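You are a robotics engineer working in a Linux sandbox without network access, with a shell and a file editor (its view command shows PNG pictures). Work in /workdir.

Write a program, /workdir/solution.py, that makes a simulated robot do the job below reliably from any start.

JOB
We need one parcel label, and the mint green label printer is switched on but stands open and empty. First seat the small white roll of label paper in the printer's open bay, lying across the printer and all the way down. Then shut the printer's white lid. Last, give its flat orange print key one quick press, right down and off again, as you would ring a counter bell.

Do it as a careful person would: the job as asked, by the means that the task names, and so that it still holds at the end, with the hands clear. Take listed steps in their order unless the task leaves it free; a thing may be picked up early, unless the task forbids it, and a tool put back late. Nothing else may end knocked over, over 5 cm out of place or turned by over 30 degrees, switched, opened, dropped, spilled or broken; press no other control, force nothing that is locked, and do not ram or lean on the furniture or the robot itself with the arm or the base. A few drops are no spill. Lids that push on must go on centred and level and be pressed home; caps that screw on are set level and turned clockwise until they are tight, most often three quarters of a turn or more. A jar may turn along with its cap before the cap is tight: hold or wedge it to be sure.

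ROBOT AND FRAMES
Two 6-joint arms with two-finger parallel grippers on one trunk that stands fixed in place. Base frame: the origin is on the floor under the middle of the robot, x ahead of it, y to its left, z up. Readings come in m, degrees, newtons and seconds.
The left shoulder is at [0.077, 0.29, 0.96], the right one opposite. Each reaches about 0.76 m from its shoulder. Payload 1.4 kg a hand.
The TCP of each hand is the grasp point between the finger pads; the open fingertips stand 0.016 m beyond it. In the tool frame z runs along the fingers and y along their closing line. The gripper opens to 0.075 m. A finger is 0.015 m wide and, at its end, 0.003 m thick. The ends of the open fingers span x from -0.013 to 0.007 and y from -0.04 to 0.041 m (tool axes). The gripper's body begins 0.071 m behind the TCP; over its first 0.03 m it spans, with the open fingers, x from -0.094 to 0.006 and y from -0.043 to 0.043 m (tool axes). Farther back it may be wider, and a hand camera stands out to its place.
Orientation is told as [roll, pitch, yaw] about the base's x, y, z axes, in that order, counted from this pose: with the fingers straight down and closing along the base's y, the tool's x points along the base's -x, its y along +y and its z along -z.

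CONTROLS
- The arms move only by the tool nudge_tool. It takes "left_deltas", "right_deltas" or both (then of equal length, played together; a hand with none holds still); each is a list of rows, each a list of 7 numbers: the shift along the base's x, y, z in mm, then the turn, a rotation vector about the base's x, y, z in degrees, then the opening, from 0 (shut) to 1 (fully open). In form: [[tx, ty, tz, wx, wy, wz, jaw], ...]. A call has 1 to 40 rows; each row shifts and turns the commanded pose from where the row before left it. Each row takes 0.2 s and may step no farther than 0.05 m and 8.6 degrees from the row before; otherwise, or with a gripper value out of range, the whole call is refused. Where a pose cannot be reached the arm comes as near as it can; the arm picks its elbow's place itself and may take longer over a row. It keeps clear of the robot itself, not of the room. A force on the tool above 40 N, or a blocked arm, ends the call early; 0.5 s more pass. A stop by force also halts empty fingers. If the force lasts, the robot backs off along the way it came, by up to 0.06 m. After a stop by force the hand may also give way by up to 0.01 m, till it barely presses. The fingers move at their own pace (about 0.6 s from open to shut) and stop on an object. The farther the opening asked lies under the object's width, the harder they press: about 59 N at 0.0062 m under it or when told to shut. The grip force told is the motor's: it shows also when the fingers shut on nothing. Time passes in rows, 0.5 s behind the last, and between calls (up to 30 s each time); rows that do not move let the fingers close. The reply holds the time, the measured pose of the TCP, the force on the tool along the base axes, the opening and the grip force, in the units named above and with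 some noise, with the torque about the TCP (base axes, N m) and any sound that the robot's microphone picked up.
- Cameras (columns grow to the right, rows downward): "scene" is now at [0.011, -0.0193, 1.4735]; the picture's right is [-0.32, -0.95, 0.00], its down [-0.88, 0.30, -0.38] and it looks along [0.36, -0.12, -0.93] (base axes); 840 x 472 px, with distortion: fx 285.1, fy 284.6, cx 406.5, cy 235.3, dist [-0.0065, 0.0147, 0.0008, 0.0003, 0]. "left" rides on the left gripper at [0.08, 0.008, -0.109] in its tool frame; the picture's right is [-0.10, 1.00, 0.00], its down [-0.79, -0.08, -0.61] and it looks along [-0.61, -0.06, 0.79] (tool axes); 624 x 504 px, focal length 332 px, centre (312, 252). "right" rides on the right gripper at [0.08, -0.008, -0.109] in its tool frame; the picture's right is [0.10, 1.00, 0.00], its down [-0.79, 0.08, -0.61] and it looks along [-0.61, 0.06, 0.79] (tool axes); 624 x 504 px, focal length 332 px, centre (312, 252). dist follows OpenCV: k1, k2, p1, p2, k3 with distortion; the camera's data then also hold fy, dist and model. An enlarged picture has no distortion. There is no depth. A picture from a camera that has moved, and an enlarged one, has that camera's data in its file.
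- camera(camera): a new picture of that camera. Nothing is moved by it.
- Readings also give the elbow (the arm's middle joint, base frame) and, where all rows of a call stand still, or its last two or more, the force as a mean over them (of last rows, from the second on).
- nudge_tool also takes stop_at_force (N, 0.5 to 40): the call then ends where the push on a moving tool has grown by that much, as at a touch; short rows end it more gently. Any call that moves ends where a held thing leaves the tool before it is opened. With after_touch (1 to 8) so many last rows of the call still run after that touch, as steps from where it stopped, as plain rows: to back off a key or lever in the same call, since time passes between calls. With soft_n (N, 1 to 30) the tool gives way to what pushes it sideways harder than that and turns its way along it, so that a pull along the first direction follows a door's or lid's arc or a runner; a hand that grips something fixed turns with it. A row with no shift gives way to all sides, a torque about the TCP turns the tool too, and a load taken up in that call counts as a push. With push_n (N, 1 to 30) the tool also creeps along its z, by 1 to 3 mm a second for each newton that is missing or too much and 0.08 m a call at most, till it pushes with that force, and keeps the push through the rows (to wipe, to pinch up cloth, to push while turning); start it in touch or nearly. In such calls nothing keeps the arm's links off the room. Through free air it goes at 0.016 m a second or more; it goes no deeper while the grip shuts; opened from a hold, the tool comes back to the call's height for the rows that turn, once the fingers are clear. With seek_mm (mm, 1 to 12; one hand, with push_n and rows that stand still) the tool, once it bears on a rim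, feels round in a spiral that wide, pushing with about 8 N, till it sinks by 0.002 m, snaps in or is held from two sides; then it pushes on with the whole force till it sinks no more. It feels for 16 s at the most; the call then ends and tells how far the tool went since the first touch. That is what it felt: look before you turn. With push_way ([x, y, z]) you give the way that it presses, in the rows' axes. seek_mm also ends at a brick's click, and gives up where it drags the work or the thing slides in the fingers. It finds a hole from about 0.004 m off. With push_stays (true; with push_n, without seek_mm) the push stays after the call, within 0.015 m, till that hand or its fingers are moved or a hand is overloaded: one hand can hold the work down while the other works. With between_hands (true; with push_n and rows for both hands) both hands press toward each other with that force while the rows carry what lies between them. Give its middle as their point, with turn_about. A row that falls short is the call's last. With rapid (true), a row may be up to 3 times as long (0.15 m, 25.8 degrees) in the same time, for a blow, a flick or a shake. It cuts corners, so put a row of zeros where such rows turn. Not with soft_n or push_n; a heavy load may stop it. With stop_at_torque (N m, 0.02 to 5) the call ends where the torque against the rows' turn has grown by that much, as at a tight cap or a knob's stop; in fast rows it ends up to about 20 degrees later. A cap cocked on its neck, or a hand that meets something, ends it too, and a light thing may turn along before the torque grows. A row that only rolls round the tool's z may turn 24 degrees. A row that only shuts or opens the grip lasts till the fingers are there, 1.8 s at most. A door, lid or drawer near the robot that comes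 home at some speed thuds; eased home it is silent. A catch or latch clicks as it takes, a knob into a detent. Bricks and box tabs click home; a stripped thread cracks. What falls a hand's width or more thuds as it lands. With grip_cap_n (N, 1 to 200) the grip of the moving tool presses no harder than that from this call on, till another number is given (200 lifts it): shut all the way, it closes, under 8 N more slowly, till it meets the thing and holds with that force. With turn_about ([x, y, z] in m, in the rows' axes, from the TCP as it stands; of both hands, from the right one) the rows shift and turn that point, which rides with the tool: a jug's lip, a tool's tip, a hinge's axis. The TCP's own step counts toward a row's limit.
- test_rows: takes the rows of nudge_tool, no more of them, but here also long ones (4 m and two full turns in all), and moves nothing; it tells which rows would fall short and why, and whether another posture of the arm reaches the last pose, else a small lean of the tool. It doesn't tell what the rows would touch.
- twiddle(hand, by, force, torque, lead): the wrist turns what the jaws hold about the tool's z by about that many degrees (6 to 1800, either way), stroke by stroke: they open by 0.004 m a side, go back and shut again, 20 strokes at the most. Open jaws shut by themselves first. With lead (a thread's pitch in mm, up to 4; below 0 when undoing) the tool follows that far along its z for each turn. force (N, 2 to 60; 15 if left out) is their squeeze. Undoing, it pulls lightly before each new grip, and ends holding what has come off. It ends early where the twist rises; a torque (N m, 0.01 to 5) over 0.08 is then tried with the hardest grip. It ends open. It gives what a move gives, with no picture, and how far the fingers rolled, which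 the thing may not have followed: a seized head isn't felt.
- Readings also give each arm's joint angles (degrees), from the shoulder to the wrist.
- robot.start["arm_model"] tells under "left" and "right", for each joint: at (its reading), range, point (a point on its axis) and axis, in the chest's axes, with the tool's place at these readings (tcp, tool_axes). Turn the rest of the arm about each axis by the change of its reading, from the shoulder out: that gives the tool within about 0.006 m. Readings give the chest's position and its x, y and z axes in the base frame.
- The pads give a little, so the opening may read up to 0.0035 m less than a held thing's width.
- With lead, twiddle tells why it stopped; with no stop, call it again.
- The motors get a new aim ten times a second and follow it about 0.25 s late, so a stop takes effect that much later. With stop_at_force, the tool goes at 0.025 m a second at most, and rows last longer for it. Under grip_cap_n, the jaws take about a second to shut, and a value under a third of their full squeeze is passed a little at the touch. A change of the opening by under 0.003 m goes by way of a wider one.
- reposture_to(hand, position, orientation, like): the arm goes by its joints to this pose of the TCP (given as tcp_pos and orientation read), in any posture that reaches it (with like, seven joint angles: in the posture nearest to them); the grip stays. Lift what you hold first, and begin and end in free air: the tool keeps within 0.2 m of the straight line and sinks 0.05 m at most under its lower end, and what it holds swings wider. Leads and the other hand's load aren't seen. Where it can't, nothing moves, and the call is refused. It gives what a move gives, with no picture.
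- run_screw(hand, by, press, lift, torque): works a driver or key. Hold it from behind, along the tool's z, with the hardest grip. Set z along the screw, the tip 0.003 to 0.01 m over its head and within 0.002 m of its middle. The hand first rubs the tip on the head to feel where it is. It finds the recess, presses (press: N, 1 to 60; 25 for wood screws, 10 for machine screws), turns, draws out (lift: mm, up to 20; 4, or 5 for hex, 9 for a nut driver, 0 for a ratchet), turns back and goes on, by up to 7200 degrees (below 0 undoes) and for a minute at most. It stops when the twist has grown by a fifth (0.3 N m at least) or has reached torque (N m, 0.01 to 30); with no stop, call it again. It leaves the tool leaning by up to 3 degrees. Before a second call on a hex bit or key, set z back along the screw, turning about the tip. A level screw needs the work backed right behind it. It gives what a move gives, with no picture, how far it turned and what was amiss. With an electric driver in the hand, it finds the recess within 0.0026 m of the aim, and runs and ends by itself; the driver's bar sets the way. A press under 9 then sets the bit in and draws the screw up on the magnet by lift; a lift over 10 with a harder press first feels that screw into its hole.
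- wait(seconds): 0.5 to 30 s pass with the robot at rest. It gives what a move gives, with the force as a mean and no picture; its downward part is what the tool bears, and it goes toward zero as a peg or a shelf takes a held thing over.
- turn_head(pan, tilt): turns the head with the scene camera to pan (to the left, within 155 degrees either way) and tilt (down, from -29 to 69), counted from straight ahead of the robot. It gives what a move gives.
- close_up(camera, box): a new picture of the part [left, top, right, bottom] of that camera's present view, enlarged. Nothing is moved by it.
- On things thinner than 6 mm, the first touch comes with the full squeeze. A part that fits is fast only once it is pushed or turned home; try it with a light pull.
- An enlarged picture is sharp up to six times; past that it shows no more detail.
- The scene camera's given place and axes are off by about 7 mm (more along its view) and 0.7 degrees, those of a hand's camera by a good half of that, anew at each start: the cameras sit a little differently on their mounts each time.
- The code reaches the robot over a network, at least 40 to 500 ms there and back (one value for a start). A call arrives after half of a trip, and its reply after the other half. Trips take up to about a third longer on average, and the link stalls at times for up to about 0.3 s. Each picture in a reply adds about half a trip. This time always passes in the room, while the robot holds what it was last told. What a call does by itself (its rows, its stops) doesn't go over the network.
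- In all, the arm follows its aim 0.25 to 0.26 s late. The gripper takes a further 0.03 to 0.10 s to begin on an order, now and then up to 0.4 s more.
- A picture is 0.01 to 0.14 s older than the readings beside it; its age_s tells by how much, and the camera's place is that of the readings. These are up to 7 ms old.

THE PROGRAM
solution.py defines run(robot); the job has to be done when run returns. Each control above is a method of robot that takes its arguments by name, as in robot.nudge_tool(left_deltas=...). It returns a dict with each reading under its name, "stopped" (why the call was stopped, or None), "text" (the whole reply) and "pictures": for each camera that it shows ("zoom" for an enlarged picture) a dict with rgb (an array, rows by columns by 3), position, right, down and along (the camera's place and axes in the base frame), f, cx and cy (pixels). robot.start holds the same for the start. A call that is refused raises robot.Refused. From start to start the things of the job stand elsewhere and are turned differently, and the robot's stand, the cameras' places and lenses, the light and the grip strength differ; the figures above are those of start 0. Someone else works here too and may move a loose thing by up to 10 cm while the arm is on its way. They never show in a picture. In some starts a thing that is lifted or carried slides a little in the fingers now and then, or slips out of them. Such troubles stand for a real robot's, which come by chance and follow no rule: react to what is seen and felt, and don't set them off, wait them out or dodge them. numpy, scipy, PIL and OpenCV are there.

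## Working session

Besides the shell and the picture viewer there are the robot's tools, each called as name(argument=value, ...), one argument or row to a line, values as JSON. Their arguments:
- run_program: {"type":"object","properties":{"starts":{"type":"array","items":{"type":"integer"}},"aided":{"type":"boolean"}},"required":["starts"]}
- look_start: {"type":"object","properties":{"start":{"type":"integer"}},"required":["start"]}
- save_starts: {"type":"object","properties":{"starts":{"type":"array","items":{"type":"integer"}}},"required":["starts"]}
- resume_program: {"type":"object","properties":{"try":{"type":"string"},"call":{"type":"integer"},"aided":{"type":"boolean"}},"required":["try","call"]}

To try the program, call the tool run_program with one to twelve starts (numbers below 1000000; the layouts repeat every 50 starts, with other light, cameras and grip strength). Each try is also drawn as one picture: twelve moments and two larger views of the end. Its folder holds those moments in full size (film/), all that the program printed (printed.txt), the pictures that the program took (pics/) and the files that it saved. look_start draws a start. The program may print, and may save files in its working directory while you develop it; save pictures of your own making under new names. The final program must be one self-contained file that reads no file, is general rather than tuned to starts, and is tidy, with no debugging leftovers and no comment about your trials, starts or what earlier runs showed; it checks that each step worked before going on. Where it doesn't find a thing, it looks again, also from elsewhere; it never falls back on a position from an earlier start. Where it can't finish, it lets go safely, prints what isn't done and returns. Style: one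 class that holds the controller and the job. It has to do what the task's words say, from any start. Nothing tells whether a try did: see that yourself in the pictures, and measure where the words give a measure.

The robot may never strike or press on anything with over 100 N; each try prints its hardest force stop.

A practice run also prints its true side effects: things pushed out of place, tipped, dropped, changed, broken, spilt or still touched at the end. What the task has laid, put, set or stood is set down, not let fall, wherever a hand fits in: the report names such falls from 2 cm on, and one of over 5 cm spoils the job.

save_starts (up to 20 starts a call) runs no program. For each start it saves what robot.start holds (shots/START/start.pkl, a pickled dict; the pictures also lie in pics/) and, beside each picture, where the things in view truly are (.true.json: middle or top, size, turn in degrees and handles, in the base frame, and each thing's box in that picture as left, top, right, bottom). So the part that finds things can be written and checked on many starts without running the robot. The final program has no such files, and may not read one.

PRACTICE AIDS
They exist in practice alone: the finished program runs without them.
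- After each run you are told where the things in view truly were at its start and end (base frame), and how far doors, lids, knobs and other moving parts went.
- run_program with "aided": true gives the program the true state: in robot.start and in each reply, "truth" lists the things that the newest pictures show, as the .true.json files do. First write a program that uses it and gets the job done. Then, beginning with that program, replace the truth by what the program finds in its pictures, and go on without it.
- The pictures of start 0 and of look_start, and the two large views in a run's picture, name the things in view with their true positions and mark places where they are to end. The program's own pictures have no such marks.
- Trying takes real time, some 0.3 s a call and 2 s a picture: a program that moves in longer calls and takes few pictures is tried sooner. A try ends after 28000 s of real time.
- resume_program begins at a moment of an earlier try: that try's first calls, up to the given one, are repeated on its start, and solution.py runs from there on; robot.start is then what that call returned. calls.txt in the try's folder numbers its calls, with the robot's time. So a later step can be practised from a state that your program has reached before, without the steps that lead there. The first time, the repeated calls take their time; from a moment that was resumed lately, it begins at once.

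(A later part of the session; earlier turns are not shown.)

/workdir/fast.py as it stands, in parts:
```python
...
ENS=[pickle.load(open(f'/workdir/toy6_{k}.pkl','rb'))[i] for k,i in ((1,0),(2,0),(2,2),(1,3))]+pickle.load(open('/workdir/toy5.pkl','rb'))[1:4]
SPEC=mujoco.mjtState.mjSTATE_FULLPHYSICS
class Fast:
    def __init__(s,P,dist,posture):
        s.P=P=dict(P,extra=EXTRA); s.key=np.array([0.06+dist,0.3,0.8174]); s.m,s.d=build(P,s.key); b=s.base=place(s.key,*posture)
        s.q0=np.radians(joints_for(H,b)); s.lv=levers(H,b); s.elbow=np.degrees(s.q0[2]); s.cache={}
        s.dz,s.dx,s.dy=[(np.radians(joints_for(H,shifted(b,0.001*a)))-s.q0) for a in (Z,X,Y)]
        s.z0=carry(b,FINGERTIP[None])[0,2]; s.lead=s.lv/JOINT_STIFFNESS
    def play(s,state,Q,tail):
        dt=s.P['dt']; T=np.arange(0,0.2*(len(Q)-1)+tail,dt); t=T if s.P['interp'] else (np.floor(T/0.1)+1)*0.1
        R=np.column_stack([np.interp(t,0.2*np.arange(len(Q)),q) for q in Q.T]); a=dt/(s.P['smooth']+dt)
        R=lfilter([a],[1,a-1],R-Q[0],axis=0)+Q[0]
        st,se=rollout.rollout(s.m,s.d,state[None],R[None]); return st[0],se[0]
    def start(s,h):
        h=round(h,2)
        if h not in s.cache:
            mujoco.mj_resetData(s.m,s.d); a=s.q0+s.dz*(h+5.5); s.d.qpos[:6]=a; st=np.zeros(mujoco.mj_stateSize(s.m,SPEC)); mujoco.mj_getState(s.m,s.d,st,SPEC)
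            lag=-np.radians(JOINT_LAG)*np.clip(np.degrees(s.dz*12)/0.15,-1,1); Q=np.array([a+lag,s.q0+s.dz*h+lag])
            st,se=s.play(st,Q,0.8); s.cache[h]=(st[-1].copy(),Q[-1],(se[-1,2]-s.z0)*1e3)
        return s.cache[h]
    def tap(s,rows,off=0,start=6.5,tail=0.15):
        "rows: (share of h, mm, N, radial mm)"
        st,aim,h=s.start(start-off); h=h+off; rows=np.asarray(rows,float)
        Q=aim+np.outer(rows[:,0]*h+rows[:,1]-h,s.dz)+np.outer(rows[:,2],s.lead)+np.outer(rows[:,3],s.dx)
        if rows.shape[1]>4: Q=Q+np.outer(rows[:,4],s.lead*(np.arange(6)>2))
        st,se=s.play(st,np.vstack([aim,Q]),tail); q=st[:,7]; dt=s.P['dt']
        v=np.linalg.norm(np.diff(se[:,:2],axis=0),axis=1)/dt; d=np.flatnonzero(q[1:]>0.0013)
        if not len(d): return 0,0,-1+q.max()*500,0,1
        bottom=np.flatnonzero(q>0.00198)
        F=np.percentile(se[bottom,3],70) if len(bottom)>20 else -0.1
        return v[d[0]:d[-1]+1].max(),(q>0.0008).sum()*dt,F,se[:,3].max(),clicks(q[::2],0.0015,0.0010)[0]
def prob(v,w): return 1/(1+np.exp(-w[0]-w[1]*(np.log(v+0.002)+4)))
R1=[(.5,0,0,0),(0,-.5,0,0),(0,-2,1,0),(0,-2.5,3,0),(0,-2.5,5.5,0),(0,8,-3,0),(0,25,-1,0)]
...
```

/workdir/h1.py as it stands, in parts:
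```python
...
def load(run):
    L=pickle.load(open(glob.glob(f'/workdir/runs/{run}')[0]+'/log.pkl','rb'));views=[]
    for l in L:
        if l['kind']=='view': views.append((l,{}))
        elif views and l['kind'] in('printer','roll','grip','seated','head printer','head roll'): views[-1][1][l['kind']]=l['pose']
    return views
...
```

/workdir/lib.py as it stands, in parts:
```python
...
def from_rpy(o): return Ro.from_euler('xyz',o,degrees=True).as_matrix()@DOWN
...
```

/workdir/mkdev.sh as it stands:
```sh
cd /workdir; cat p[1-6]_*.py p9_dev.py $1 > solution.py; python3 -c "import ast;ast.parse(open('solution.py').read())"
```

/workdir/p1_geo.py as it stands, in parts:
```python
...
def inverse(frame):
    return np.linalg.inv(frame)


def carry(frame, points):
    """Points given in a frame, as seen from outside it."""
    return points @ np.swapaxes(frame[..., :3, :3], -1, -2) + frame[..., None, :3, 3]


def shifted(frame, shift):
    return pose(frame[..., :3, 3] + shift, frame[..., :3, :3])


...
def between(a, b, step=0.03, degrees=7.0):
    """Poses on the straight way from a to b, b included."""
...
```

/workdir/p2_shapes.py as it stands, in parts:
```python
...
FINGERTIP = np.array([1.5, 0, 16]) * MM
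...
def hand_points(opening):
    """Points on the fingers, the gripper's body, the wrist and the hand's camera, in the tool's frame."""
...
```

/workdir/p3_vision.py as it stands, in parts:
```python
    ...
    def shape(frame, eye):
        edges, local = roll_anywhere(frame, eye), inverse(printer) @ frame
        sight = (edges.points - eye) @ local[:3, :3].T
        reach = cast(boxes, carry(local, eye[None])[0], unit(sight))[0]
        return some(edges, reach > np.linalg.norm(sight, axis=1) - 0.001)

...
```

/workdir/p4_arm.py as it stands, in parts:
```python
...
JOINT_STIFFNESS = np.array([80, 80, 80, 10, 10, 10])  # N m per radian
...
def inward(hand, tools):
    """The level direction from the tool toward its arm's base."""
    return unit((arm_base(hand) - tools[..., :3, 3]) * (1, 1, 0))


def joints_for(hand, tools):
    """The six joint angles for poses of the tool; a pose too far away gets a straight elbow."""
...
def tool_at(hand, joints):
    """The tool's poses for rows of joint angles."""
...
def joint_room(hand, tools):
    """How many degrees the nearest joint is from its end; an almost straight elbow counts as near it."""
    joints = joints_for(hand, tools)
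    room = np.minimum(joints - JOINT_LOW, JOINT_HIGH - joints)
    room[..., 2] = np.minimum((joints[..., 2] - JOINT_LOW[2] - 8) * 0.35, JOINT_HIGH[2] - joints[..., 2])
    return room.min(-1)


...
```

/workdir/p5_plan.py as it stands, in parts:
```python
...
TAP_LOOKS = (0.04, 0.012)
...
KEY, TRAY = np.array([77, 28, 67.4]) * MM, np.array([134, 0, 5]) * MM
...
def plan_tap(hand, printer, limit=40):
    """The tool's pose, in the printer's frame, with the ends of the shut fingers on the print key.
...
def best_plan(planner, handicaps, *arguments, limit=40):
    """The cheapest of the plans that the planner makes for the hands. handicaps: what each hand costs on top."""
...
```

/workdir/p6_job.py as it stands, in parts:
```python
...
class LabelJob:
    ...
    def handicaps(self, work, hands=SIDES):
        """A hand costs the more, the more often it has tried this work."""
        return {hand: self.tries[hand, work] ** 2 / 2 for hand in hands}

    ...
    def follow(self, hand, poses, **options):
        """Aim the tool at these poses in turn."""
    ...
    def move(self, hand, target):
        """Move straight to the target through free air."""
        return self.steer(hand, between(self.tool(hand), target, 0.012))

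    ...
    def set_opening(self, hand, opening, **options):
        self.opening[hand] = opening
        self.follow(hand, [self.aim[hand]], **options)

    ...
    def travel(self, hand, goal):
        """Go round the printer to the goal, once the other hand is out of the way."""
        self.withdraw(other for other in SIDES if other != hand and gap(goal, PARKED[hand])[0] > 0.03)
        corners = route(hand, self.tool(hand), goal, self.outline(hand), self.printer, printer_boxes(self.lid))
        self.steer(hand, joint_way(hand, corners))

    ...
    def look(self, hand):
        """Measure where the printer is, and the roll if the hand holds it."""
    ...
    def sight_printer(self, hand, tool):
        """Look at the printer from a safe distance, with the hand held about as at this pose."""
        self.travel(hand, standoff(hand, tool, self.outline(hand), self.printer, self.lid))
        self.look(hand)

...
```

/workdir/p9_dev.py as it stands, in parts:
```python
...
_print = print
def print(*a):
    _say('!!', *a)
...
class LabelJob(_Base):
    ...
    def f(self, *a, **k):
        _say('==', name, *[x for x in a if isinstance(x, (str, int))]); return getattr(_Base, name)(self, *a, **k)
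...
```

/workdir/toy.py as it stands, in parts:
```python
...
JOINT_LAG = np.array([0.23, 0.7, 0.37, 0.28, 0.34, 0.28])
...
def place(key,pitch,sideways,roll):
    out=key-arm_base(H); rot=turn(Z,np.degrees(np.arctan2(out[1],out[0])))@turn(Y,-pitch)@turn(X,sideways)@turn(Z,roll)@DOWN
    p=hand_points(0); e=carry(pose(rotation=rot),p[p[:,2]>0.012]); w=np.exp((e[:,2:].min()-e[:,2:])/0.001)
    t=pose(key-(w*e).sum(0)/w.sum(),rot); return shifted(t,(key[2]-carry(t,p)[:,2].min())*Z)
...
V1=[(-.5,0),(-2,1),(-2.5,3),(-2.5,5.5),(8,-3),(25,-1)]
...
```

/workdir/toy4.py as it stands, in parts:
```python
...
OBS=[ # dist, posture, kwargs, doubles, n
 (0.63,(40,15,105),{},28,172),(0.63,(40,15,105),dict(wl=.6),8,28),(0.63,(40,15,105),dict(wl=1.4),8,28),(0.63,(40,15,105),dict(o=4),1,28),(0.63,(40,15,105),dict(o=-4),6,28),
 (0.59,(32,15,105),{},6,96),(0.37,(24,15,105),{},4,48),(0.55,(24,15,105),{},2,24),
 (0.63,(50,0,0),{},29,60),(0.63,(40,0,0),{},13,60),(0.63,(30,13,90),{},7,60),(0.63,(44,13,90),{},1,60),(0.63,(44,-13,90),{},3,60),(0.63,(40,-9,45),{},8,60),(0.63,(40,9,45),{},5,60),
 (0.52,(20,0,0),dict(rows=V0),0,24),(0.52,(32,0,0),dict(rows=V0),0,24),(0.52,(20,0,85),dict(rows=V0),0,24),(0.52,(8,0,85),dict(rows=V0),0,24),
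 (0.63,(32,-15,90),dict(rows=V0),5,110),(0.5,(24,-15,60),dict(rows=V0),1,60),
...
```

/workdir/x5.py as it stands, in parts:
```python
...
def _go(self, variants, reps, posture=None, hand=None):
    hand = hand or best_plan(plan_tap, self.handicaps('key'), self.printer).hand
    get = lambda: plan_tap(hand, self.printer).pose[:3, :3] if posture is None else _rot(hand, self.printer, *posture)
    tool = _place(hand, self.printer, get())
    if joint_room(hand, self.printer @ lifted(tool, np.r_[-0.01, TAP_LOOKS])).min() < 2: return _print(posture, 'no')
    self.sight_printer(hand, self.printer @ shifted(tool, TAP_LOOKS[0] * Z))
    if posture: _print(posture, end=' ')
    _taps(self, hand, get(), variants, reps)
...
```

```bash
cd /workdir; python3 - <<'EOF'
s=open('fast.py').read()
old=s[s.index("    def start(s,h):"):s.index("    def tap(s")]
new='''    def start(s,h):
        if 'e' not in s.cache:
            mujoco.mj_resetData(s.m,s.d); a=s.q0+s.dz*16; s.d.qpos[:6]=a; st=np.zeros(mujoco.mj_stateSize(s.m,SPEC)); mujoco.mj_getState(s.m,s.d,st,SPEC)
            lag=-0.75*np.radians(JOINT_LAG)*s.P['fric']*np.clip(np.degrees(s.dz*12)/0.15,-1,1); Q=np.array([a+lag,a+lag,a+lag-4*s.dz])
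            st,se=s.play(st,Q,0.6); s.cache['e']=(st[-1].copy(),Q[-1],(se[-1,2]-s.z0)*1e3,se[-1,0]-carry(s.base,FINGERTIP[None])[0,0])
        st,aim,h0,x0=s.cache['e']; st=st.copy(); d=s.dz*(h-h0)-s.dx*x0*1e3; st[1:7]+=d; st[8:]=0
        return st,aim+d,h
'''
s=s.replace(old,new)
s=s.replace("s.z0=carry","s.J=(tool_at(H,np.degrees(s.q0+1e-4*np.eye(6)))[:,:3,3]-b[:3,3])/1e-4; s.z0=carry")
s=s.replace("st,se=s.play(st,np.vstack([aim,Q]),tail)","Q=np.vstack([aim,Q]); Q=np.vstack([Q[:1]]+[np.linspace(a,b,int(np.linalg.norm((b-a)@s.J)/0.049)+2)[1:] for a,b in zip(Q,Q[1:])])\n        st,se=s.play(st,Q,tail)")
s=s.replace("start=6.5,tail","start=7,tail")
open('fast.py','w').write(s)
EOF
cat > toy8.py <<'EOF'
from fast import *
from toy4 import OBS,V1
from scipy.optimize import minimize
a=np.array([o[3] for o in OBS]);n=np.array([o[4] for o in OBS])
def dev(p): p=np.clip(p,1e-4,1-1e-4); return 2*(a*np.log(np.maximum(a,1e-9)/n/p)+(n-a)*np.log(np.maximum(n-a,1e-9)/n/(1-p)))
def score(P):
    S=[];cache={}
    for dist,post,k,_,_ in OBS:
        if (dist,post) not in cache: cache[dist,post]=Fast(P,dist,post)
        F=cache[dist,post]; rows=[(.5,0,0,0,0)]+[(0,h,f,0,f*(k.get('wl',1)-1)) for h,f in k.get('rows',V1)]
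        S.append([F.tap(rows,k.get('o',0)+e+P.get('bias',0))[0] for e in (-2,0,2)])
    S=np.array(S); f=lambda w:prob(S,w).mean(1)
    r=minimize(lambda w:dev(f(w)).sum(),[-2,1],method='Nelder-Mead'); return (r.fun,r.x,P,f(r.x),S)
if __name__=='__main__':
    rng=np.random.default_rng(int(sys.argv[1])); pop=[score(dict(e[2],bias=0)) for e in ENS]; t0=time.time()
    while time.time()-t0<520:
        pop.sort(key=lambda r:r[0]); P=dict(pop[min(int(rng.exponential(2)),len(pop)-1)][2])
        for k in ('mu','kk','kb','smooth','kdw','kd','fric','armw','pre'):
            if rng.random()<0.5: P[k]=P[k]*np.exp(rng.normal()*dict(mu=.2,fric=.12,kd=.2,kdw=.25).get(k,.5))
        if rng.random()<0.5: P['bias']=float(np.clip(P['bias']+rng.normal(),-2.9,2.9))
        pop.append(score(P))
    pop.sort(key=lambda r:r[0]); pickle.dump(pop[:40],open(f'toy8_{sys.argv[1]}.pkl','wb')); print(len(pop))
    for r in pop[:30:8]: print(round(r[0]),r[1].round(1),{k:round(float(r[2][k]),3) for k in ('mu','kk','pre','kb','smooth','interp','kdw','kd','fric','armw','bias')})
    print(np.round(100*a/n).astype(int));print(np.round(100*pop[0][3]).astype(int))
EOF
(OMP_NUM_THREADS=1 python3 toy8.py 1 & OMP_NUM_THREADS=1 python3 toy8.py 2; wait)
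```

```text
271
48 [-1.8  3.2] {'mu': 0.343, 'kk': 428.634, 'pre': 0.006, 'kb': 0.84, 'smooth': 0.043, 'interp': 1.0, 'kdw': 0.98, 'kd': 5.673, 'fric': 1.088, 'armw': 0.005, 'bias': -2.9}
49 [-1.9  3.1] {'mu': 0.343, 'kk': 401.91, 'pre': 0.015, 'kb': 0.398, 'smooth': 0.04, 'interp': 1.0, 'kdw': 0.903, 'kd': 4.413, 'fric': 1.088, 'armw': 0.005, 'bias': -2.9}
51 [-1.9  3. ] {'mu': 0.343, 'kk': 401.91, 'pre': 0.029, 'kb': 0.814, 'smooth': 0.044, 'interp': 1.0, 'kdw': 0.903, 'kd': 5.077, 'fric': 1.088, 'armw': 0.008, 'bias': -2.9}
51 [-1.9  3.2] {'mu': 0.304, 'kk': 411.322, 'pre': 0.029, 'kb': 0.657, 'smooth': 0.038, 'interp': 1.0, 'kdw': 0.903, 'kd': 4.413, 'fric': 1.097, 'armw': 0.012, 'bias': -2.897}
[16 29 29  4 21  6  8  8 48 22 12  2  5 13  8  0  0  0  0  5  2 38 25 95]
[11 10 23 14 23 15  7 19 51 12 12  9  7 10 11  2  5  4  1  4  4 42 15 93]
276
49 [-1.4  2.7] {'mu': 0.385, 'kk': 474.355, 'pre': 0.277, 'kb': 0.923, 'smooth': 0.026, 'interp': 1.0, 'kdw': 0.974, 'kd': 11.627, 'fric': 0.988, 'armw': 0.006, 'bias': -2.385}
51 [-1.6  2.9] {'mu': 0.331, 'kk': 474.355, 'pre': 0.213, 'kb': 0.923, 'smooth': 0.026, 'interp': 1.0, 'kdw': 1.007, 'kd': 9.673, 'fric': 1.04, 'armw': 0.004, 'bias': -2.51}
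52 [-1.6  2.8] {'mu': 0.299, 'kk': 381.658, 'pre': 0.267, 'kb': 0.616, 'smooth': 0.026, 'interp': 1.0, 'kdw': 0.974, 'kd': 8.678, 'fric': 0.971, 'armw': 0.004, 'bias': -2.51}
53 [-1.6  2.9] {'mu': 0.305, 'kk': 474.355, 'pre': 0.276, 'kb': 0.691, 'smooth': 0.039, 'interp': 1.0, 'kdw': 0.954, 'kd': 9.948, 'fric': 1.012, 'armw': 0.008, 'bias': -2.51}
[16 29 29  4 21  6  8  8 48 22 12  2  5 13  8  0  0  0  0  5  2 38 25 95]
[13  9 26 17 25 11  4 16 54 13 13 11 10 10 11  1  3  2  0  2  3 48 15 89]
```

```bash
cd /workdir; cat > toy9.py <<'EOF'
from fast import *
A,B=(pickle.load(open(f'toy8_{k}.pkl','rb')) for k in (1,2))
E=[A[0],B[0],(0,ENS[1][1],dict(ENS[1][2],bias=-1)),(0,ENS[4][1],dict(ENS[4][2],bias=0,kk=600,pre=0.5))]
def cma(f,x,sd,seconds,rng,lam=14):
    n=len(x);mu=lam//2;w=np.log(mu+.5)-np.log(np.arange(1,mu+1));w/=w.sum();me=1/(w**2).sum()
    cc=4/(n+4);cs=(me+2)/(n+me+5);c1=2/((n+1.3)**2+me);cm=min(1-c1,2*(me-2+1/me)/((n+2)**2+me));ds=1+cs
    pc=np.zeros(n);ps=np.zeros(n);C=np.eye(n);sg=1.;x=np.array(x,float);sd=np.array(sd,float);t0=time.time();g=0
    while time.time()-t0<seconds:
        D,Bm=np.linalg.eigh(C);D=np.sqrt(D);z=rng.normal(size=(lam,n));y=(z*D)@Bm.T
        v=[f(x+sg*sd*k) for k in y];o=np.argsort(v)[:mu];yw=w@y[o];x=x+sg*sd*yw
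        ps=(1-cs)*ps+np.sqrt(cs*(2-cs)*me)*(Bm@(w@z[o]));pc=(1-cc)*pc+np.sqrt(cc*(2-cc)*me)*yw
        C=(1-c1-cm)*C+c1*np.outer(pc,pc)+cm*(y[o].T*w)@y[o];sg*=np.exp(cs/ds*(np.linalg.norm(ps)/np.sqrt(n)/(1-1/(4*n))-1));g+=1
    return x,g
if __name__=='__main__':
    for dist in (0.4,0.5,0.56,0.63):
        out=[]
        for post in [(p,s_,r) for p in (0,8,16,24,32,40) for s_,r in ((0,0),(0,45),(0,90),(15,90),(-15,90),(15,0),(30,90))]:
            if joint_room(H,place(np.array([0.06+dist,0.3,0.8174]),*post))<4: continue
            r=[]
            for e in E[:3]:
                S=Fast(e[2],dist,post); r+=[prob(S.tap(R1,o+e[2]['bias'])[0],e[1]) for o in (-2,0,2)]
            out.append((round(100*np.mean(r),1),post,round(S.elbow)))
        out.sort(); print(dist,*out[:8],'...',*out[-2:])
EOF
cat > toy10.py <<'EOF'
from toy9 import *
CASES=[(0.63,(32,15,90)),(0.55,(24,15,90))]
SIMS=[(Fast(e[2],*c),e) for c in CASES for e in E]
def rows_of(x,mode):
    n=(len(x)-1)//(3 if mode else 2); r=np.zeros((n+1,4)); r[:n,1:(4 if mode else 3)]=x[1:].reshape(n,-1); r[n]=(0,25,-1,0); return r
def evaluate(x,mode,offs=(-2.5,0,2.5),detail=False):
    rows=rows_of(x,mode); start=4.5+abs(x[0]); T=[]
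    for i,(S,e) in enumerate(SIMS):
        for o in offs:
            v,t,F,peak,n=S.tap(rows,o+e[2]['bias'],start,tail=0.05); T.append((prob(v,e[1]),t,F,peak,n))
    T=np.array(T)
    if detail: return T.mean(0),T.min(0),T.max(0)
    return np.log(T[:,0].mean()+0.002)+3*np.maximum(1.0-T[:,2],0).mean()+10*np.maximum(T[:,1]-0.72,0).mean()+3*(T[:,4]!=1).mean()+0.2*np.maximum(T[:,3]-15,0).mean()
if __name__=='__main__':
    mode=int(sys.argv[1]); rng=np.random.default_rng(mode)
    base=np.array([(2,0,0),(-2,0,0),(-4,0.7,0),(-4,2,0),(-4,4,0),(-1,0,0),(8,-2,0)],float)[:,:(3 if mode else 2)]
    x=np.r_[1,base.ravel()]; sd=np.r_[1,np.tile([1.5,0.4,1.0][:base.shape[1]],len(base))]
    print(evaluate(x,mode,detail=True))
    x,g=cma(lambda x:evaluate(x,mode),x,sd,float(sys.argv[2]),rng)
    print(g,4.5+abs(x[0]));print(rows_of(x,mode).round(1)[:,1:].tolist());print(evaluate(x,mode,np.linspace(-3,3,7),detail=True)); pickle.dump(x,open(f'toy10_{mode}.pkl','wb'))
EOF
export OMP_NUM_THREADS=1; python3 toy9.py | sed 's/np.float64//g'; (python3 toy10.py 0 1500 > t10_0.txt 2>&1 &  python3 toy10.py 1 1500 > t10_1.txt 2>&1; wait); cat t10_?.txt
```

```text
0.4 ((0.3), (0, 15, 90), 93) ((0.4), (8, 0, 45), 93) ((0.6), (16, 15, 0), 99) ((0.7), (16, 0, 0), 100) ((0.9), (0, 0, 90), 93) ((0.9), (8, 15, 90), 104) ((1.0), (8, 0, 0), 89) ((1.0), (8, 0, 90), 104) ... ((22.7), (0, 15, 0), 76) ((27.7), (0, -15, 90), 90)
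0.5 ((0.2), (8, 0, 0), 36) ((0.3), (0, 0, 90), 47) ((0.3), (0, 15, 90), 47) ((0.3), (0, 30, 90), 43) ((0.4), (8, 0, 45), 48) ((0.5), (8, 30, 90), 65) ((0.5), (16, 15, 0), 59) ((0.6), (8, 0, 90), 67) ... ((16.8), (40, 0, 0), 104) ((18.3), (24, 15, 90), 97)
0.56 ((1.2), (16, 30, 90), 52) ((1.5), (16, 0, 90), 55) ((1.6), (16, -15, 90), 48) ((1.8), (16, 15, 90), 56) ((1.9), (24, 0, 45), 56) ((2.4), (24, 15, 0), 43) ((2.6), (24, 0, 0), 47) ((7.9), (40, -15, 90), 92) ... ((18.4), (32, 15, 90), 89) ((20.1), (40, 0, 0), 84)
0.63 ((7.0), (40, 15, 0), 44) ((9.4), (40, 0, 0), 49) ((9.6), (32, -15, 90), 44) ((11.4), (32, 30, 90), 53) ((11.5), (40, -15, 90), 63) ((13.2), (40, 0, 90), 71) ((14.2), (32, 0, 90), 55) ((15.8), (40, 0, 45), 56) ... ((16.8), (40, 15, 90), 74) ((18.2), (40, 30, 90), 70)
Still running in the background as job /tmp/bash_jobs.1000/98b73831b331 (pid 2222).
```

```bash
cd /workdir; cat /tmp/bash_jobs.1000/98b73831b331/rc 2>/dev/null; cat t10_?.txt; ps aux | grep toy10 | head
```

```text
0
(array([0.0998, 0.837 , 2.5718, 2.6992, 1.    ]), array([0.0017, 0.672 , 1.7688, 1.8085, 1.    ]), array([0.2501, 1.032 , 3.4023, 3.5657, 1.    ]))
274 4.906409257274012
[[-3.0, -0.6, 0.0], [-1.1, -0.1, 0.0], [-3.8, 0.2, 0.0], [-5.4, 0.5, 0.0], [-5.9, 2.0, 0.0], [4.3, 0.1, 0.0], [11.3, -1.4, 0.0], [25.0, -1.0, 0.0]]
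(array([0.0021, 0.5762, 1.4697, 1.5598, 1.    ]), array([0.0001, 0.418 , 0.5877, 0.7974, 1.    ]), array([0.0059, 0.956 , 2.2088, 2.2546, 1.    ]))
(array([0.0998, 0.837 , 2.5718, 2.6992, 1.    ]), array([0.0017, 0.672 , 1.7688, 1.8085, 1.    ]), array([0.2501, 1.032 , 3.4023, 3.5657, 1.    ]))
282 4.553868393839568
[[-1.9, -1.4, 2.4], [-2.0, -0.3, 1.8], [0.7, 0.5, 4.2], [-3.7, 1.1, 3.6], [-0.0, 2.4, 0.8], [11.0, -1.2, 0.1], [11.9, -3.3, -1.0], [25.0, -1.0, 0.0]]
(array([0.0029, 0.5894, 2.062 , 3.1098, 1.    ]), array([0.0001, 0.392 , 1.3764, 1.4769, 1.    ]), array([0.0226, 0.828 , 3.0347, 4.1442, 1.    ]))
agent     2907  0.0  0.0   4320  2636 ?        S    07:52   0:00 grep toy10
```

```bash
cd /workdir; cat >> xg.py <<'EOF'
TA = [(-3.0,-0.6),(-1.1,-0.1),(-3.8,0.2),(-5.4,0.5),(-5.9,2.0),(4.3,0.1),(11.3,-1.4),(25,-1)]
TB = [(-1.9,-1.4,2.4),(-2.0,-0.3,1.8),(0.7,0.5,4.2),(-3.7,1.1,3.6),(0,2.4,0.8),(11,-1.2,0.1),(11.9,-3.3,-1),(25,-1,0)]
EOF
cat xg.py - > x5.py <<'EOF'
def _experiment(self):
    _go(self, {'A': dict(rows=TA, pre=0, start=4), 'B': dict(rows=TB, pre=0, start=4), 'A3': dict(rows=TA[:4] + [(-5.9, 3)] + TA[5:], pre=0, start=4), 'V1s': dict(start=4)}, 33)
EOF
sh mkdev.sh x5.py
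```

```text
(no output)
```

run_program(
  starts=[33,111],
)

```text
start 33: the program ran to its end; ended at 948 s after 724 calls; force stops 2, the hardest at 40 N; side effects: none; picture: runs/051_start33/film.png
truly, at the start (base frame, m): thermal label roll middle [0.45, -0.079, 0.766], turned 74.0 degrees; printer roll bay top [0.697, -0.01, 0.762], turned -71.0 degrees; printer roll lid middle [0.747, 0.008, 0.846], turned to 105.0 degrees (shut 0.0, open 105.0); print key middle [0.634, -0.061, 0.813], slid to -0.0 (shut 0.0, open 0.002); printer power switch middle [0.635, -0.019, 0.813], slid to 0.012 (shut 0.0, open 0.012); label printer middle [0.642, -0.029, 0.779], turned -71.0 degrees
truly, at the end (base frame, m): thermal label roll middle [0.45, -0.079, 0.766], turned 74.0 degrees; printer roll bay top [0.698, -0.009, 0.762], turned -71.0 degrees; printer roll lid middle [0.699, -0.009, 0.802], turned to -0.0 degrees (shut 0.0, open 105.0); print key middle [0.634, -0.061, 0.814], slid to -0.0 (shut 0.0, open 0.002); printer power switch middle [0.636, -0.018, 0.813], slid to 0.012 (shut 0.0, open 0.012); label printer middle [0.643, -0.028, 0.779], turned -71.0 degrees; cardboard offcut middle [0.93, -0.06, 0.752], turned -60.0 degrees; block eraser middle [0.97, 0.01, 0.759], turned -70.0 degrees; night sticker pack middle [0.863, -0.385, 0.771], turned -135.0 degrees; moon sticker pack middle [0.888, -0.373, 0.775], turned -135.0 degrees; tulip sticker pack middle [0.866, -0.392, 0.776], turned -135.0 degrees; rosebud sticker pack middle [0.865, -0.397, 0.777], turned -135.0 degrees; checked sticker pack middle [0.856, -0.41, 0.777], turned -135.0 degrees; posy sticker pack middle [0.868, -0.404, 0.778], turned -135.0 degrees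; index card middle [0.74, 0.34, 0.751], turned -87.0 degrees; mint-edged sticker pack middle [0.886, -0.402, 0.778], turned -135.0 degrees
truly, parts that move: printer roll lid turns from 0 (shut) to 105 (open) degrees: 105 at the start, -0 to 105 on the way, -0 at the end; print key slides from 0 (shut) to 2 (open) mm: -0 at the start, -0 to 0.1 on the way, -0 at the end; printer power switch slides from 0 (shut) to 12 (open) mm: 12 at the start, 12 to 12 on the way, 12 at the end; wax warmer switch slides from 0 (shut) to 12 (open) mm: 0 at the start, 0 to 0 on the way, 0 at the end
r lean 41 xz -0.01 yz -0.65 e 77 lev [603 409 173   6  30] n33 A:2222 B:2222 A3:22S222222S2 V1s:22222222222222

start 111: the program ran to its end; ended at 886 s after 749 calls; force stops 0; side effects: none; picture: runs/051_start111/film.png
truly, at the start (base frame, m): thermal label roll middle [0.577, -0.201, 0.766], turned -107.0 degrees; printer roll bay top [0.582, 0.078, 0.762], turned 9.0 degrees; printer roll lid middle [0.574, 0.131, 0.846], turned to 105.0 degrees (shut 0.0, open 105.0); print key middle [0.622, 0.007, 0.813], slid to -0.0 (shut 0.0, open 0.002); printer power switch middle [0.58, 0.015, 0.813], slid to 0.012 (shut 0.0, open 0.012); label printer middle [0.591, 0.021, 0.779], turned 9.0 degrees
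truly, at the end (base frame, m): thermal label roll middle [0.577, -0.201, 0.766], turned -107.0 degrees; printer roll bay top [0.582, 0.079, 0.762], turned 9.0 degrees; printer roll lid middle [0.582, 0.08, 0.802], turned to -0.0 degrees (shut 0.0, open 105.0); print key middle [0.622, 0.008, 0.814], slid to -0.0 (shut 0.0, open 0.002); printer power switch middle [0.58, 0.016, 0.813], slid to 0.012 (shut 0.0, open 0.012); label printer middle [0.591, 0.021, 0.779], turned 9.0 degrees; cardboard offcut middle [0.88, -0.11, 0.752], turned -60.0 degrees; index card middle [0.69, 0.29, 0.751], turned -87.0 degrees; block eraser middle [0.92, -0.04, 0.759], turned -70.0 degrees; index card middle [0.81, 0.29, 0.751], turned -90.0 degrees; wax warmer switch middle [0.99, 0.096, 0.783], slid to 0.0 (shut 0.0, open 0.012); sealing wax cup middle [1.0, -0.034, 0.759], turned -90.0 degrees; wax warmer middle [1.03, 0.09, 0.765], turned -90.0 degrees
truly, parts that move: printer roll lid turns from 0 (shut) to 105 (open) degrees: 105 at the start, -0 to 105 on the way, -0 at the end; print key slides from 0 (shut) to 2 (open) mm: -0 at the start, -0 to -0 on the way, -0 at the end; printer power switch slides from 0 (shut) to 12 (open) mm: 12 at the start, 12 to 12 on the way, 12 at the end; wax warmer switch slides from 0 (shut) to 12 (open) mm: 0 at the start, 0 to 0 on the way, 0 at the end
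r lean 42 xz -0.02 yz 0.67 e 71 lev [620 413 175  -5 -30] n33 A:2200 B:222232220 A3:2322 V1s:22
```

```bash
cd /workdir; python3 - <<'EOF'
import pickle,numpy as np
L=pickle.load(open('runs/051_start33/log.pkl','rb'))
T=[l for l in L if l['kind']=='tap']
for i,l in enumerate(T):
    r=l['reading']
    if r['stopped']: print(i,r['stopped'],r['right_tcp_pos'],r['right_ft_force'],r['right_torque'],r.get('heard'),[x for x in r['text'].split('\n') if 'stops so far' in x])
# end pose against the number of clicks, per variant
for k,name in enumerate(('A','B','A3','V1s')):
    out={1:[],2:[]}
    for i,l in enumerate(L):
        if l['kind']=='tap' and T.index(l)%4==k if l['kind']=='tap' and False else False: pass
    idx=[i for i,l in enumerate(L) if l['kind']=='tap'][k::4]
    for i in idx:
        r=L[i]['reading']; b=[m for m in L[:i] if m['kind']=='move'][-1]['reading']
        if r['stopped']: continue
        out[min(r['text'].count('click'),2)].append(np.r_[np.array(r['right_tcp_pos'])*1e3-np.array(b['right_tcp_pos'])*1e3,b['right_tcp_pos'][2]*1e3,r['time_s']-b['time_s']])
    print(name,{c:(len(v),np.mean(v,0).round(1).tolist(),np.std(v,0).round(1).tolist()) for c,v in out.items() if v})
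for s in (33,111):
    T=[l for l in pickle.load(open(f'runs/051_start{s}/log.pkl','rb')) if l['kind']=='tap']
    for k in range(4): print(s,k,''.join(str(l['reading']['text'].count('click')).replace('1','.') for l in T[k::4]))
EOF
```

```text
62 stopped in row 6 (right hand): the force on the tool passed its limit at 40 N (the readings are from after the stop); the commanded pose is now the measured one [0.6285, -0.0626, 0.8345] [1.3, 0.8, 0.4] [0.02, -0.07, 0.02] click, click ['stops so far: 1, the hardest at 40 N']
106 stopped in row 6 (right hand): the force on the tool passed its limit at 40 N (the readings are from after the stop); the commanded pose is now the measured one [0.6275, -0.0601, 0.834] [-0.2, -0.7, -0.1] [-0.01, 0.01, -0.03] click, click ['stops so far: 2, the hardest at 40 N']
A {1: (29, [0.6, 0.1, 9.2, 839.5, 2.4], [1.2, 1.0, 2.7, 2.3, 0.1]), 2: (4, [0.1, 0.1, 9.0, 837.3, 2.5], [1.4, 0.8, 2.6, 0.4, 0.1])}
B {1: (29, [1.3, 0.4, 9.4, 839.6, 2.5], [1.4, 1.0, 2.5, 1.9, 0.1]), 2: (4, [-0.0, -0.7, 8.0, 840.9, 2.5], [1.6, 1.4, 1.4, 0.5, 0.1])}
A3 {1: (22, [0.1, 0.2, 9.1, 838.8, 2.4], [1.5, 1.1, 2.8, 2.0, 0.1]), 2: (9, [-0.2, -0.1, 8.9, 840.3, 2.4], [1.7, 1.1, 2.3, 2.3, 0.1])}
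V1s {1: (19, [-0.1, -0.1, 9.0, 839.5, 2.6], [1.4, 0.9, 2.6, 2.1, 0.1]), 2: (14, [0.5, 0.1, 9.1, 839.1, 2.6], [1.7, 1.1, 2.4, 2.5, 0.1])}
33 0 .2............2....22............
33 1 ......2.........2............2.2.
33 2 ......2...2....2.2.2.2.22222.....
33 3 ...22...2.22.2......22.222...22.2
111 0 ..2..2...............0..0........
111 1 2...2............2.23..2..2..2..0
111 2 .....2.3..2.....2................
111 3 ...........2................2....
```

```bash
cd /workdir; cat > k3.py <<'EOF'
import pickle,numpy as np,cv2,sys
from lib import from_rpy
ims=[]
for s in (33,111):
    D=[]
    for run in ('048','050','051'):
        L=pickle.load(open(f'runs/{run}_start{s}/log.pkl','rb')); prev=None
        for l in L:
            if l['kind'] not in('tap','move'): continue
            r=l['reading']
            if (l['kind']=='tap' or (run=='048' and len(l['poses'])==7 and 'click' in r['text'] and l['hand']=='right' and prev['right_opening']<0.002 and prev['right_tcp_pos'][2]<0.85)) and prev['right_opening']<0.002:
                R=from_rpy(prev['right_orientation']); tip=np.array(prev['right_tcp_pos'])+R@[0.0015,0,0.016]
                D.append([*(tip*1e3),R[2,0],R[2,1],int(run),r['text'].count('click')])
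            prev=r
    D=np.array(D); c=np.median(D,0); print(s,len(D),c.round(2))
    for j,name in enumerate('x y z xz yz'.split()):
        o=np.argsort(D[:,j]); print(name,[(round(float(D[k,j].mean()-c[j]*(j<3)),2),round(float((D[k,-1]>1).mean()),2)) for k in np.array_split(o,6)])
    for a,b,ka,kb in ((0,1,30,30),(2,3,30,3000)):
        im=np.full((400,400,3),255,np.uint8)
        for d in D: cv2.circle(im,(int(200+(d[a]-c[a])*ka),int(200-(d[b]-c[b])*kb)),3,(0,0,255) if d[-1]>1 else (255,0,0) if d[-1]==0 else (150,150,150),-1)
        ims.append(im)
cv2.imwrite('v/sc.png',np.hstack(ims))
EOF
python3 k3.py
```

```text
33 282 [633.12 -56.07 828.76  -0.02  -0.67  50.     1.  ]
x [(-3.01, 0.3), (-1.11, 0.23), (-0.31, 0.23), (0.28, 0.19), (1.09, 0.3), (2.54, 0.28)]
y [(-2.59, 0.26), (-1.08, 0.28), (-0.34, 0.26), (0.32, 0.19), (0.9, 0.4), (2.35, 0.15)]
z [(-3.84, 0.26), (-1.78, 0.28), (-0.51, 0.3), (0.56, 0.19), (1.63, 0.28), (3.26, 0.23)]
xz [(-0.03, 0.34), (-0.02, 0.28), (-0.02, 0.28), (-0.02, 0.28), (-0.02, 0.15), (-0.02, 0.21)]
yz [(-0.68, 0.26), (-0.67, 0.28), (-0.67, 0.26), (-0.67, 0.3), (-0.67, 0.26), (-0.66, 0.19)]
111 282 [626.06   9.91 826.31  -0.02   0.67  50.     1.  ]
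x [(-2.94, 0.15), (-1.1, 0.19), (-0.34, 0.13), (0.31, 0.13), (1.07, 0.11), (2.92, 0.11)]
y [(-2.75, 0.15), (-1.18, 0.17), (-0.34, 0.09), (0.42, 0.17), (1.38, 0.17), (2.86, 0.06)]
z [(-2.94, 0.17), (-1.48, 0.13), (-0.52, 0.13), (0.51, 0.13), (1.47, 0.15), (3.47, 0.11)]
xz [(-0.03, 0.13), (-0.03, 0.13), (-0.02, 0.17), (-0.02, 0.17), (-0.02, 0.11), (-0.02, 0.11)]
yz [(0.67, 0.19), (0.67, 0.15), (0.67, 0.15), (0.67, 0.11), (0.67, 0.06), (0.68, 0.15)]
```

View /workdir/v/sc.png

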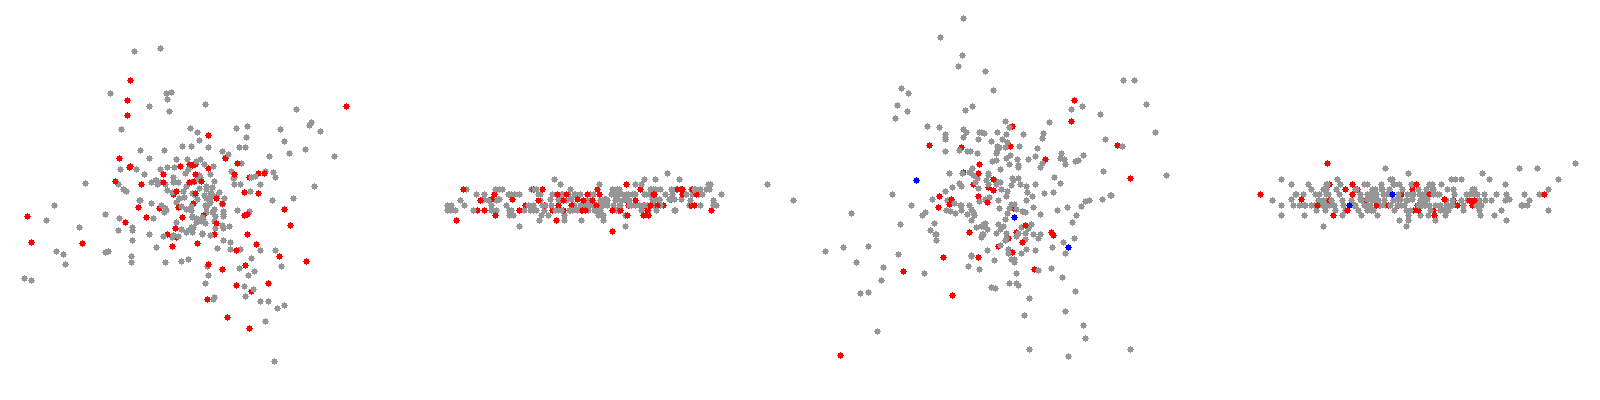

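```bash
cd /workdir; cat xg.py - > x5.py <<'EOF'
def _experiment(self):
    hand = best_plan(plan_tap, self.handicaps('key'), self.printer).hand
    tool = plan_tap(hand, self.printer).pose
    self.sight_printer(hand, self.printer @ shifted(tool, TAP_LOOKS[0] * Z))
    tool = plan_tap(hand, self.printer).pose
    above = lambda h: self.printer @ shifted(tool, h * Z)
    self.set_opening(hand, 0); self.travel(hand, above(0.04)); self.look(hand)
    tip = lambda: carry(self.tool(hand), FINGERTIP[None])[0]
    for name in ('hold', 'out', 'in', 'side', 'hold', 'out', 'in', 'up', 'up'):
        self.move(hand, above(0.024)); self.move(hand, above(0.012)); self.look(hand)
        self.follow(hand, [shifted(self.aim[hand], -0.004 * Z)])
        h = carry(inverse(self.printer) @ self.tool(hand), hand_points(0))[:, 2].min() - KEY[2]
        t = self.tool(hand); out = -inward(hand, t); A = np.array([out, np.cross(Z, out), -Z]); q = joints_for(hand, t)
        J = A @ (carry(tool_at(hand, q + 0.01 * np.eye(6)), FINGERTIP[None])[:, 0] - carry(tool_at(hand, q), FINGERTIP[None])[0]).T / np.radians(0.01)
        q0 = joints_for(hand, shifted(self.aim[hand], -(h + 0.002) * Z)); p0 = tip() - h * Z
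        aim = lambda f: tool_at(hand, q0 + np.degrees(np.array(f, float) @ J / JOINT_STIFFNESS))
        F = dict(hold=[(0, 0, 3)] * 6, out=[(x, 0, 3) for x in (0, .7, 1.4, 2.1, 2.8, 3.5)], side=[(0, x, 3) for x in (0, .7, 1.4, 2.1, 2.8, 3.5)], up=[(0, 0, z) for z in (0, .5, 1, 1.5, 2, 3, 5, 8)])
        F['in'] = [(-x, 0, z) for x, _, z in F['out']]
        line = name + ':'
        try:
            for i, f in enumerate(F[name]):
                way = [aim(f)] * (10 if name == 'hold' and i else 1)
                if i == 0: way = list(between(self.aim[hand], aim((0, 0, 0)), 0.003)) + ([aim((0, 0, z)) for z in (.5, 1, 2)] if f[2] else []) + way
                self.follow(hand, way); d = A @ (tip() - p0) * 1e3
                line += f" {self.reading['text'].count('click')}({d[0]:.1f},{d[1]:.1f},{d[2]:.1f})"
                if np.hypot(*d[:2]) > 6: break
        except Setback: line += ' S'
        self.follow(hand, [aim((0, 0, 1)), aim((0, 0, 0)), aim((0, 0, -1)), shifted(aim((0, 0, -1)), 0.02 * Z)])
        _print(line, self.reading['text'].count('click'))
EOF
sh mkdev.sh x5.py
```

```text
(no output)
```

run_program(
  starts=[33,116],
  aided=true,
)

```text
start 33: the program ran to its end; ended at 220 s after 136 calls; force stops 0; side effects: none; picture: runs/052_start33/film.png
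truly, at the start (base frame, m): thermal label roll middle [0.45, -0.079, 0.766], turned 74.0 degrees; printer roll bay top [0.697, -0.01, 0.762], turned -71.0 degrees; printer roll lid middle [0.747, 0.008, 0.846], turned to 105.0 degrees (shut 0.0, open 105.0); print key middle [0.634, -0.061, 0.813], slid to -0.0 (shut 0.0, open 0.002); printer power switch middle [0.635, -0.019, 0.813], slid to 0.012 (shut 0.0, open 0.012); label printer middle [0.642, -0.029, 0.779], turned -71.0 degrees
truly, at the end (base frame, m): thermal label roll middle [0.45, -0.079, 0.766], turned 74.0 degrees; printer roll bay top [0.697, -0.009, 0.762], turned -71.0 degrees; printer roll lid middle [0.698, -0.009, 0.802], turned to -0.0 degrees (shut 0.0, open 105.0); print key middle [0.634, -0.061, 0.814], slid to -0.0 (shut 0.0, open 0.002); printer power switch middle [0.635, -0.019, 0.813], slid to 0.012 (shut 0.0, open 0.012); label printer middle [0.642, -0.029, 0.779], turned -71.0 degrees; cardboard offcut middle [0.93, -0.06, 0.752], turned -60.0 degrees; block eraser middle [0.97, 0.01, 0.759], turned -70.0 degrees; night sticker pack middle [0.863, -0.385, 0.771], turned -135.0 degrees; moon sticker pack middle [0.888, -0.373, 0.775], turned -135.0 degrees; tulip sticker pack middle [0.866, -0.392, 0.776], turned -135.0 degrees; rosebud sticker pack middle [0.865, -0.397, 0.777], turned -135.0 degrees; checked sticker pack middle [0.856, -0.41, 0.777], turned -135.0 degrees; posy sticker pack middle [0.868, -0.404, 0.778], turned -135.0 degrees; index card middle [0.74, 0.34, 0.751], turned -87.0 degrees; mint-edged sticker pack middle [0.886, -0.402, 0.778], turned -135.0 degrees
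truly, parts that move: printer roll lid turns from 0 (shut) to 105 (open) degrees: 105 at the start, -0 to 105 on the way, -0 at the end; print key slides from 0 (shut) to 2 (open) mm: -0 at the start, -0 to 2.2 on the way, -0 at the end; printer power switch slides from 0 (shut) to 12 (open) mm: 12 at the start, 12 to 12 on the way, 12 at the end; wax warmer switch slides from 0 (shut) to 12 (open) mm: 0 at the start, 0 to 0 on the way, 0 at the end
hold: 1(-0.3,-0.2,4.3) 0(-0.3,-0.3,4.5) 0(-0.3,-0.3,4.5) 0(-0.3,-0.3,4.6) 0(-0.3,-0.3,4.6) 0(-0.3,-0.3,4.6) 0
out: 1(-0.8,-0.7,4.3) 0(-0.9,0.5,4.5) 0(-0.6,-1.0,3.8) 0(-0.0,-0.3,4.0) 1(1.1,0.1,2.8) 1(3.3,-0.8,3.2) 0
in: 1(-0.8,-0.4,4.5) 0(-0.9,-0.8,5.0) 0(-1.1,-0.2,5.4) 0(-1.1,-0.3,5.4) 0(-1.1,-0.3,5.7) 0(-1.3,0.5,5.6) 1
side: 1(-1.0,-0.9,4.1) 0(-1.2,1.9,4.5) 0(-1.3,2.4,4.5) 0(-1.2,2.9,4.4) 1(-1.2,5.3,4.2) 4(-0.9,12.8,4.1) 1
hold: 1(-0.5,-0.4,5.1) 0(-0.5,-0.4,5.1) 0(-0.4,-0.4,5.0) 0(-0.4,-0.4,5.0) 0(-0.4,-0.4,5.0) 0(-0.4,-0.4,5.0) 0
out: 1(-1.4,-0.1,5.3) 0(-1.2,-0.4,5.3) 0(-0.9,-1.0,5.1) 0(-0.4,-0.2,5.1) 1(0.9,-0.2,5.2) 0(2.9,0.1,2.7) 0
in: 1(-1.3,-0.1,6.2) 0(-1.5,-1.1,7.0) 0(-1.6,-1.3,7.0) 0(-1.8,-0.7,7.4) 0(-2.0,-1.8,7.5) 0(-2.3,-1.4,7.7) 0
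up: 0(0.7,-0.1,2.0) 0(0.7,-0.8,2.4) 0(0.3,-1.6,3.4) 1(0.2,0.0,4.7) 0(0.1,-0.3,5.0) 0(-0.0,-0.3,5.5) 0(-0.6,0.8,6.9) 0(-1.1,-1.3,8.4) 0
up: 0(1.8,-0.3,0.6) 0(1.8,-1.0,1.5) 1(2.0,-0.1,2.9) 0(1.9,-1.1,3.1) 0(1.8,-0.6,3.3) 0(0.9,-0.5,4.3) 0(0.6,-1.3,5.5) 0(-0.3,-0.1,7.2) 0

start 116: the program ran to its end; ended at 173 s after 124 calls; force stops 0; side effects: none; picture: runs/052_start116/film.png
truly, at the start (base frame, m): thermal label roll middle [0.563, -0.182, 0.766], turned -177.0 degrees; printer roll bay top [0.5, -0.047, 0.762], turned -173.0 degrees; printer roll lid middle [0.507, -0.099, 0.846], turned to 105.0 degrees (shut 0.0, open 105.0); print key middle [0.462, 0.026, 0.813], slid to -0.0 (shut 0.0, open 0.002); printer power switch middle [0.504, 0.016, 0.813], slid to 0.012 (shut 0.0, open 0.012); label printer middle [0.493, 0.011, 0.779], turned -173.0 degrees
truly, at the end (base frame, m): thermal label roll middle [0.563, -0.182, 0.766], turned -177.0 degrees; printer roll bay top [0.5, -0.047, 0.762], turned -173.0 degrees; printer roll lid middle [0.5, -0.048, 0.802], turned to -0.0 degrees (shut 0.0, open 105.0); print key middle [0.462, 0.026, 0.814], slid to -0.0 (shut 0.0, open 0.002); printer power switch middle [0.504, 0.016, 0.813], slid to 0.012 (shut 0.0, open 0.012); label printer middle [0.493, 0.011, 0.779], turned -173.0 degrees; index card middle [0.69, 0.34, 0.751], turned -87.0 degrees; cardboard offcut middle [0.88, -0.06, 0.752], turned -60.0 degrees
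truly, parts that move: printer roll lid turns from 0 (shut) to 105 (open) degrees: 105 at the start, -0 to 105 on the way, -0 at the end; print key slides from 0 (shut) to 2 (open) mm: -0 at the start, -0 to 2.2 on the way, -0 at the end; printer power switch slides from 0 (shut) to 12 (open) mm: 12 at the start, 12 to 12 on the way, 12 at the end
hold: 1(-0.1,0.3,3.0) 0(-0.1,0.3,3.1) 0(-0.1,0.3,3.1) 0(-0.1,0.3,3.1) 0(-0.1,0.3,3.1) 0(-0.1,0.3,3.1) 0
out: 1(-0.7,0.7,3.1) 0(-0.5,0.2,2.6) 0(-0.4,-0.3,2.6) 0(0.2,-0.9,2.4) 2(4.5,-0.3,1.0) 1(8.9,0.3,-0.7) 2
in: 1(0.4,0.6,4.5) 0(0.1,-0.1,4.6) 0(-0.0,0.6,4.9) 0(-0.6,1.4,5.1) 0(-0.9,1.5,5.2) 0(-1.9,0.7,6.1) 0
side: 1(0.2,0.0,3.4) 0(0.1,1.0,3.1) 0(0.2,1.3,3.0) 0(0.3,1.7,3.0) 0(0.1,2.7,3.0) 0(0.3,3.8,3.0) 0
hold: 1(-0.6,-0.3,3.6) 0(-0.5,-0.6,3.6) 0(-0.5,-0.6,3.6) 0(-0.5,-0.6,3.6) 0(-0.5,-0.6,3.6) 0(-0.5,-0.7,3.6) 0
out: 1(-0.9,0.2,3.4) 0(-0.8,0.0,3.4) 0(-0.6,-0.1,3.1) 0(0.1,-0.4,2.8) 3(4.0,0.0,2.2) 2(7.8,0.3,1.2) 1
in: 1(-0.5,1.0,3.2) 0(-0.5,0.0,3.5) 0(-0.7,0.7,3.5) 0(-1.2,0.8,3.9) 0(-2.3,-0.4,4.6) 0(-2.5,0.6,4.5) 0
up: 0(0.8,-0.4,0.7) 0(0.9,-0.3,1.2) 0(0.9,0.1,1.5) 1(0.8,-0.2,1.8) 0(0.5,0.1,2.8) 0(0.3,-0.1,3.2) 0(0.0,-0.7,4.1) 0(-0.6,-0.7,4.7) 0
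up: 0(-0.3,-0.1,0.2) 0(-0.3,-0.8,1.2) 1(-0.5,-0.6,1.9) 0(-0.6,0.3,2.3) 0(-0.7,0.7,2.8) 0(-0.8,0.7,3.1) 0(-0.9,0.2,3.9) 0(-2.2,-0.8,5.0) 0
```

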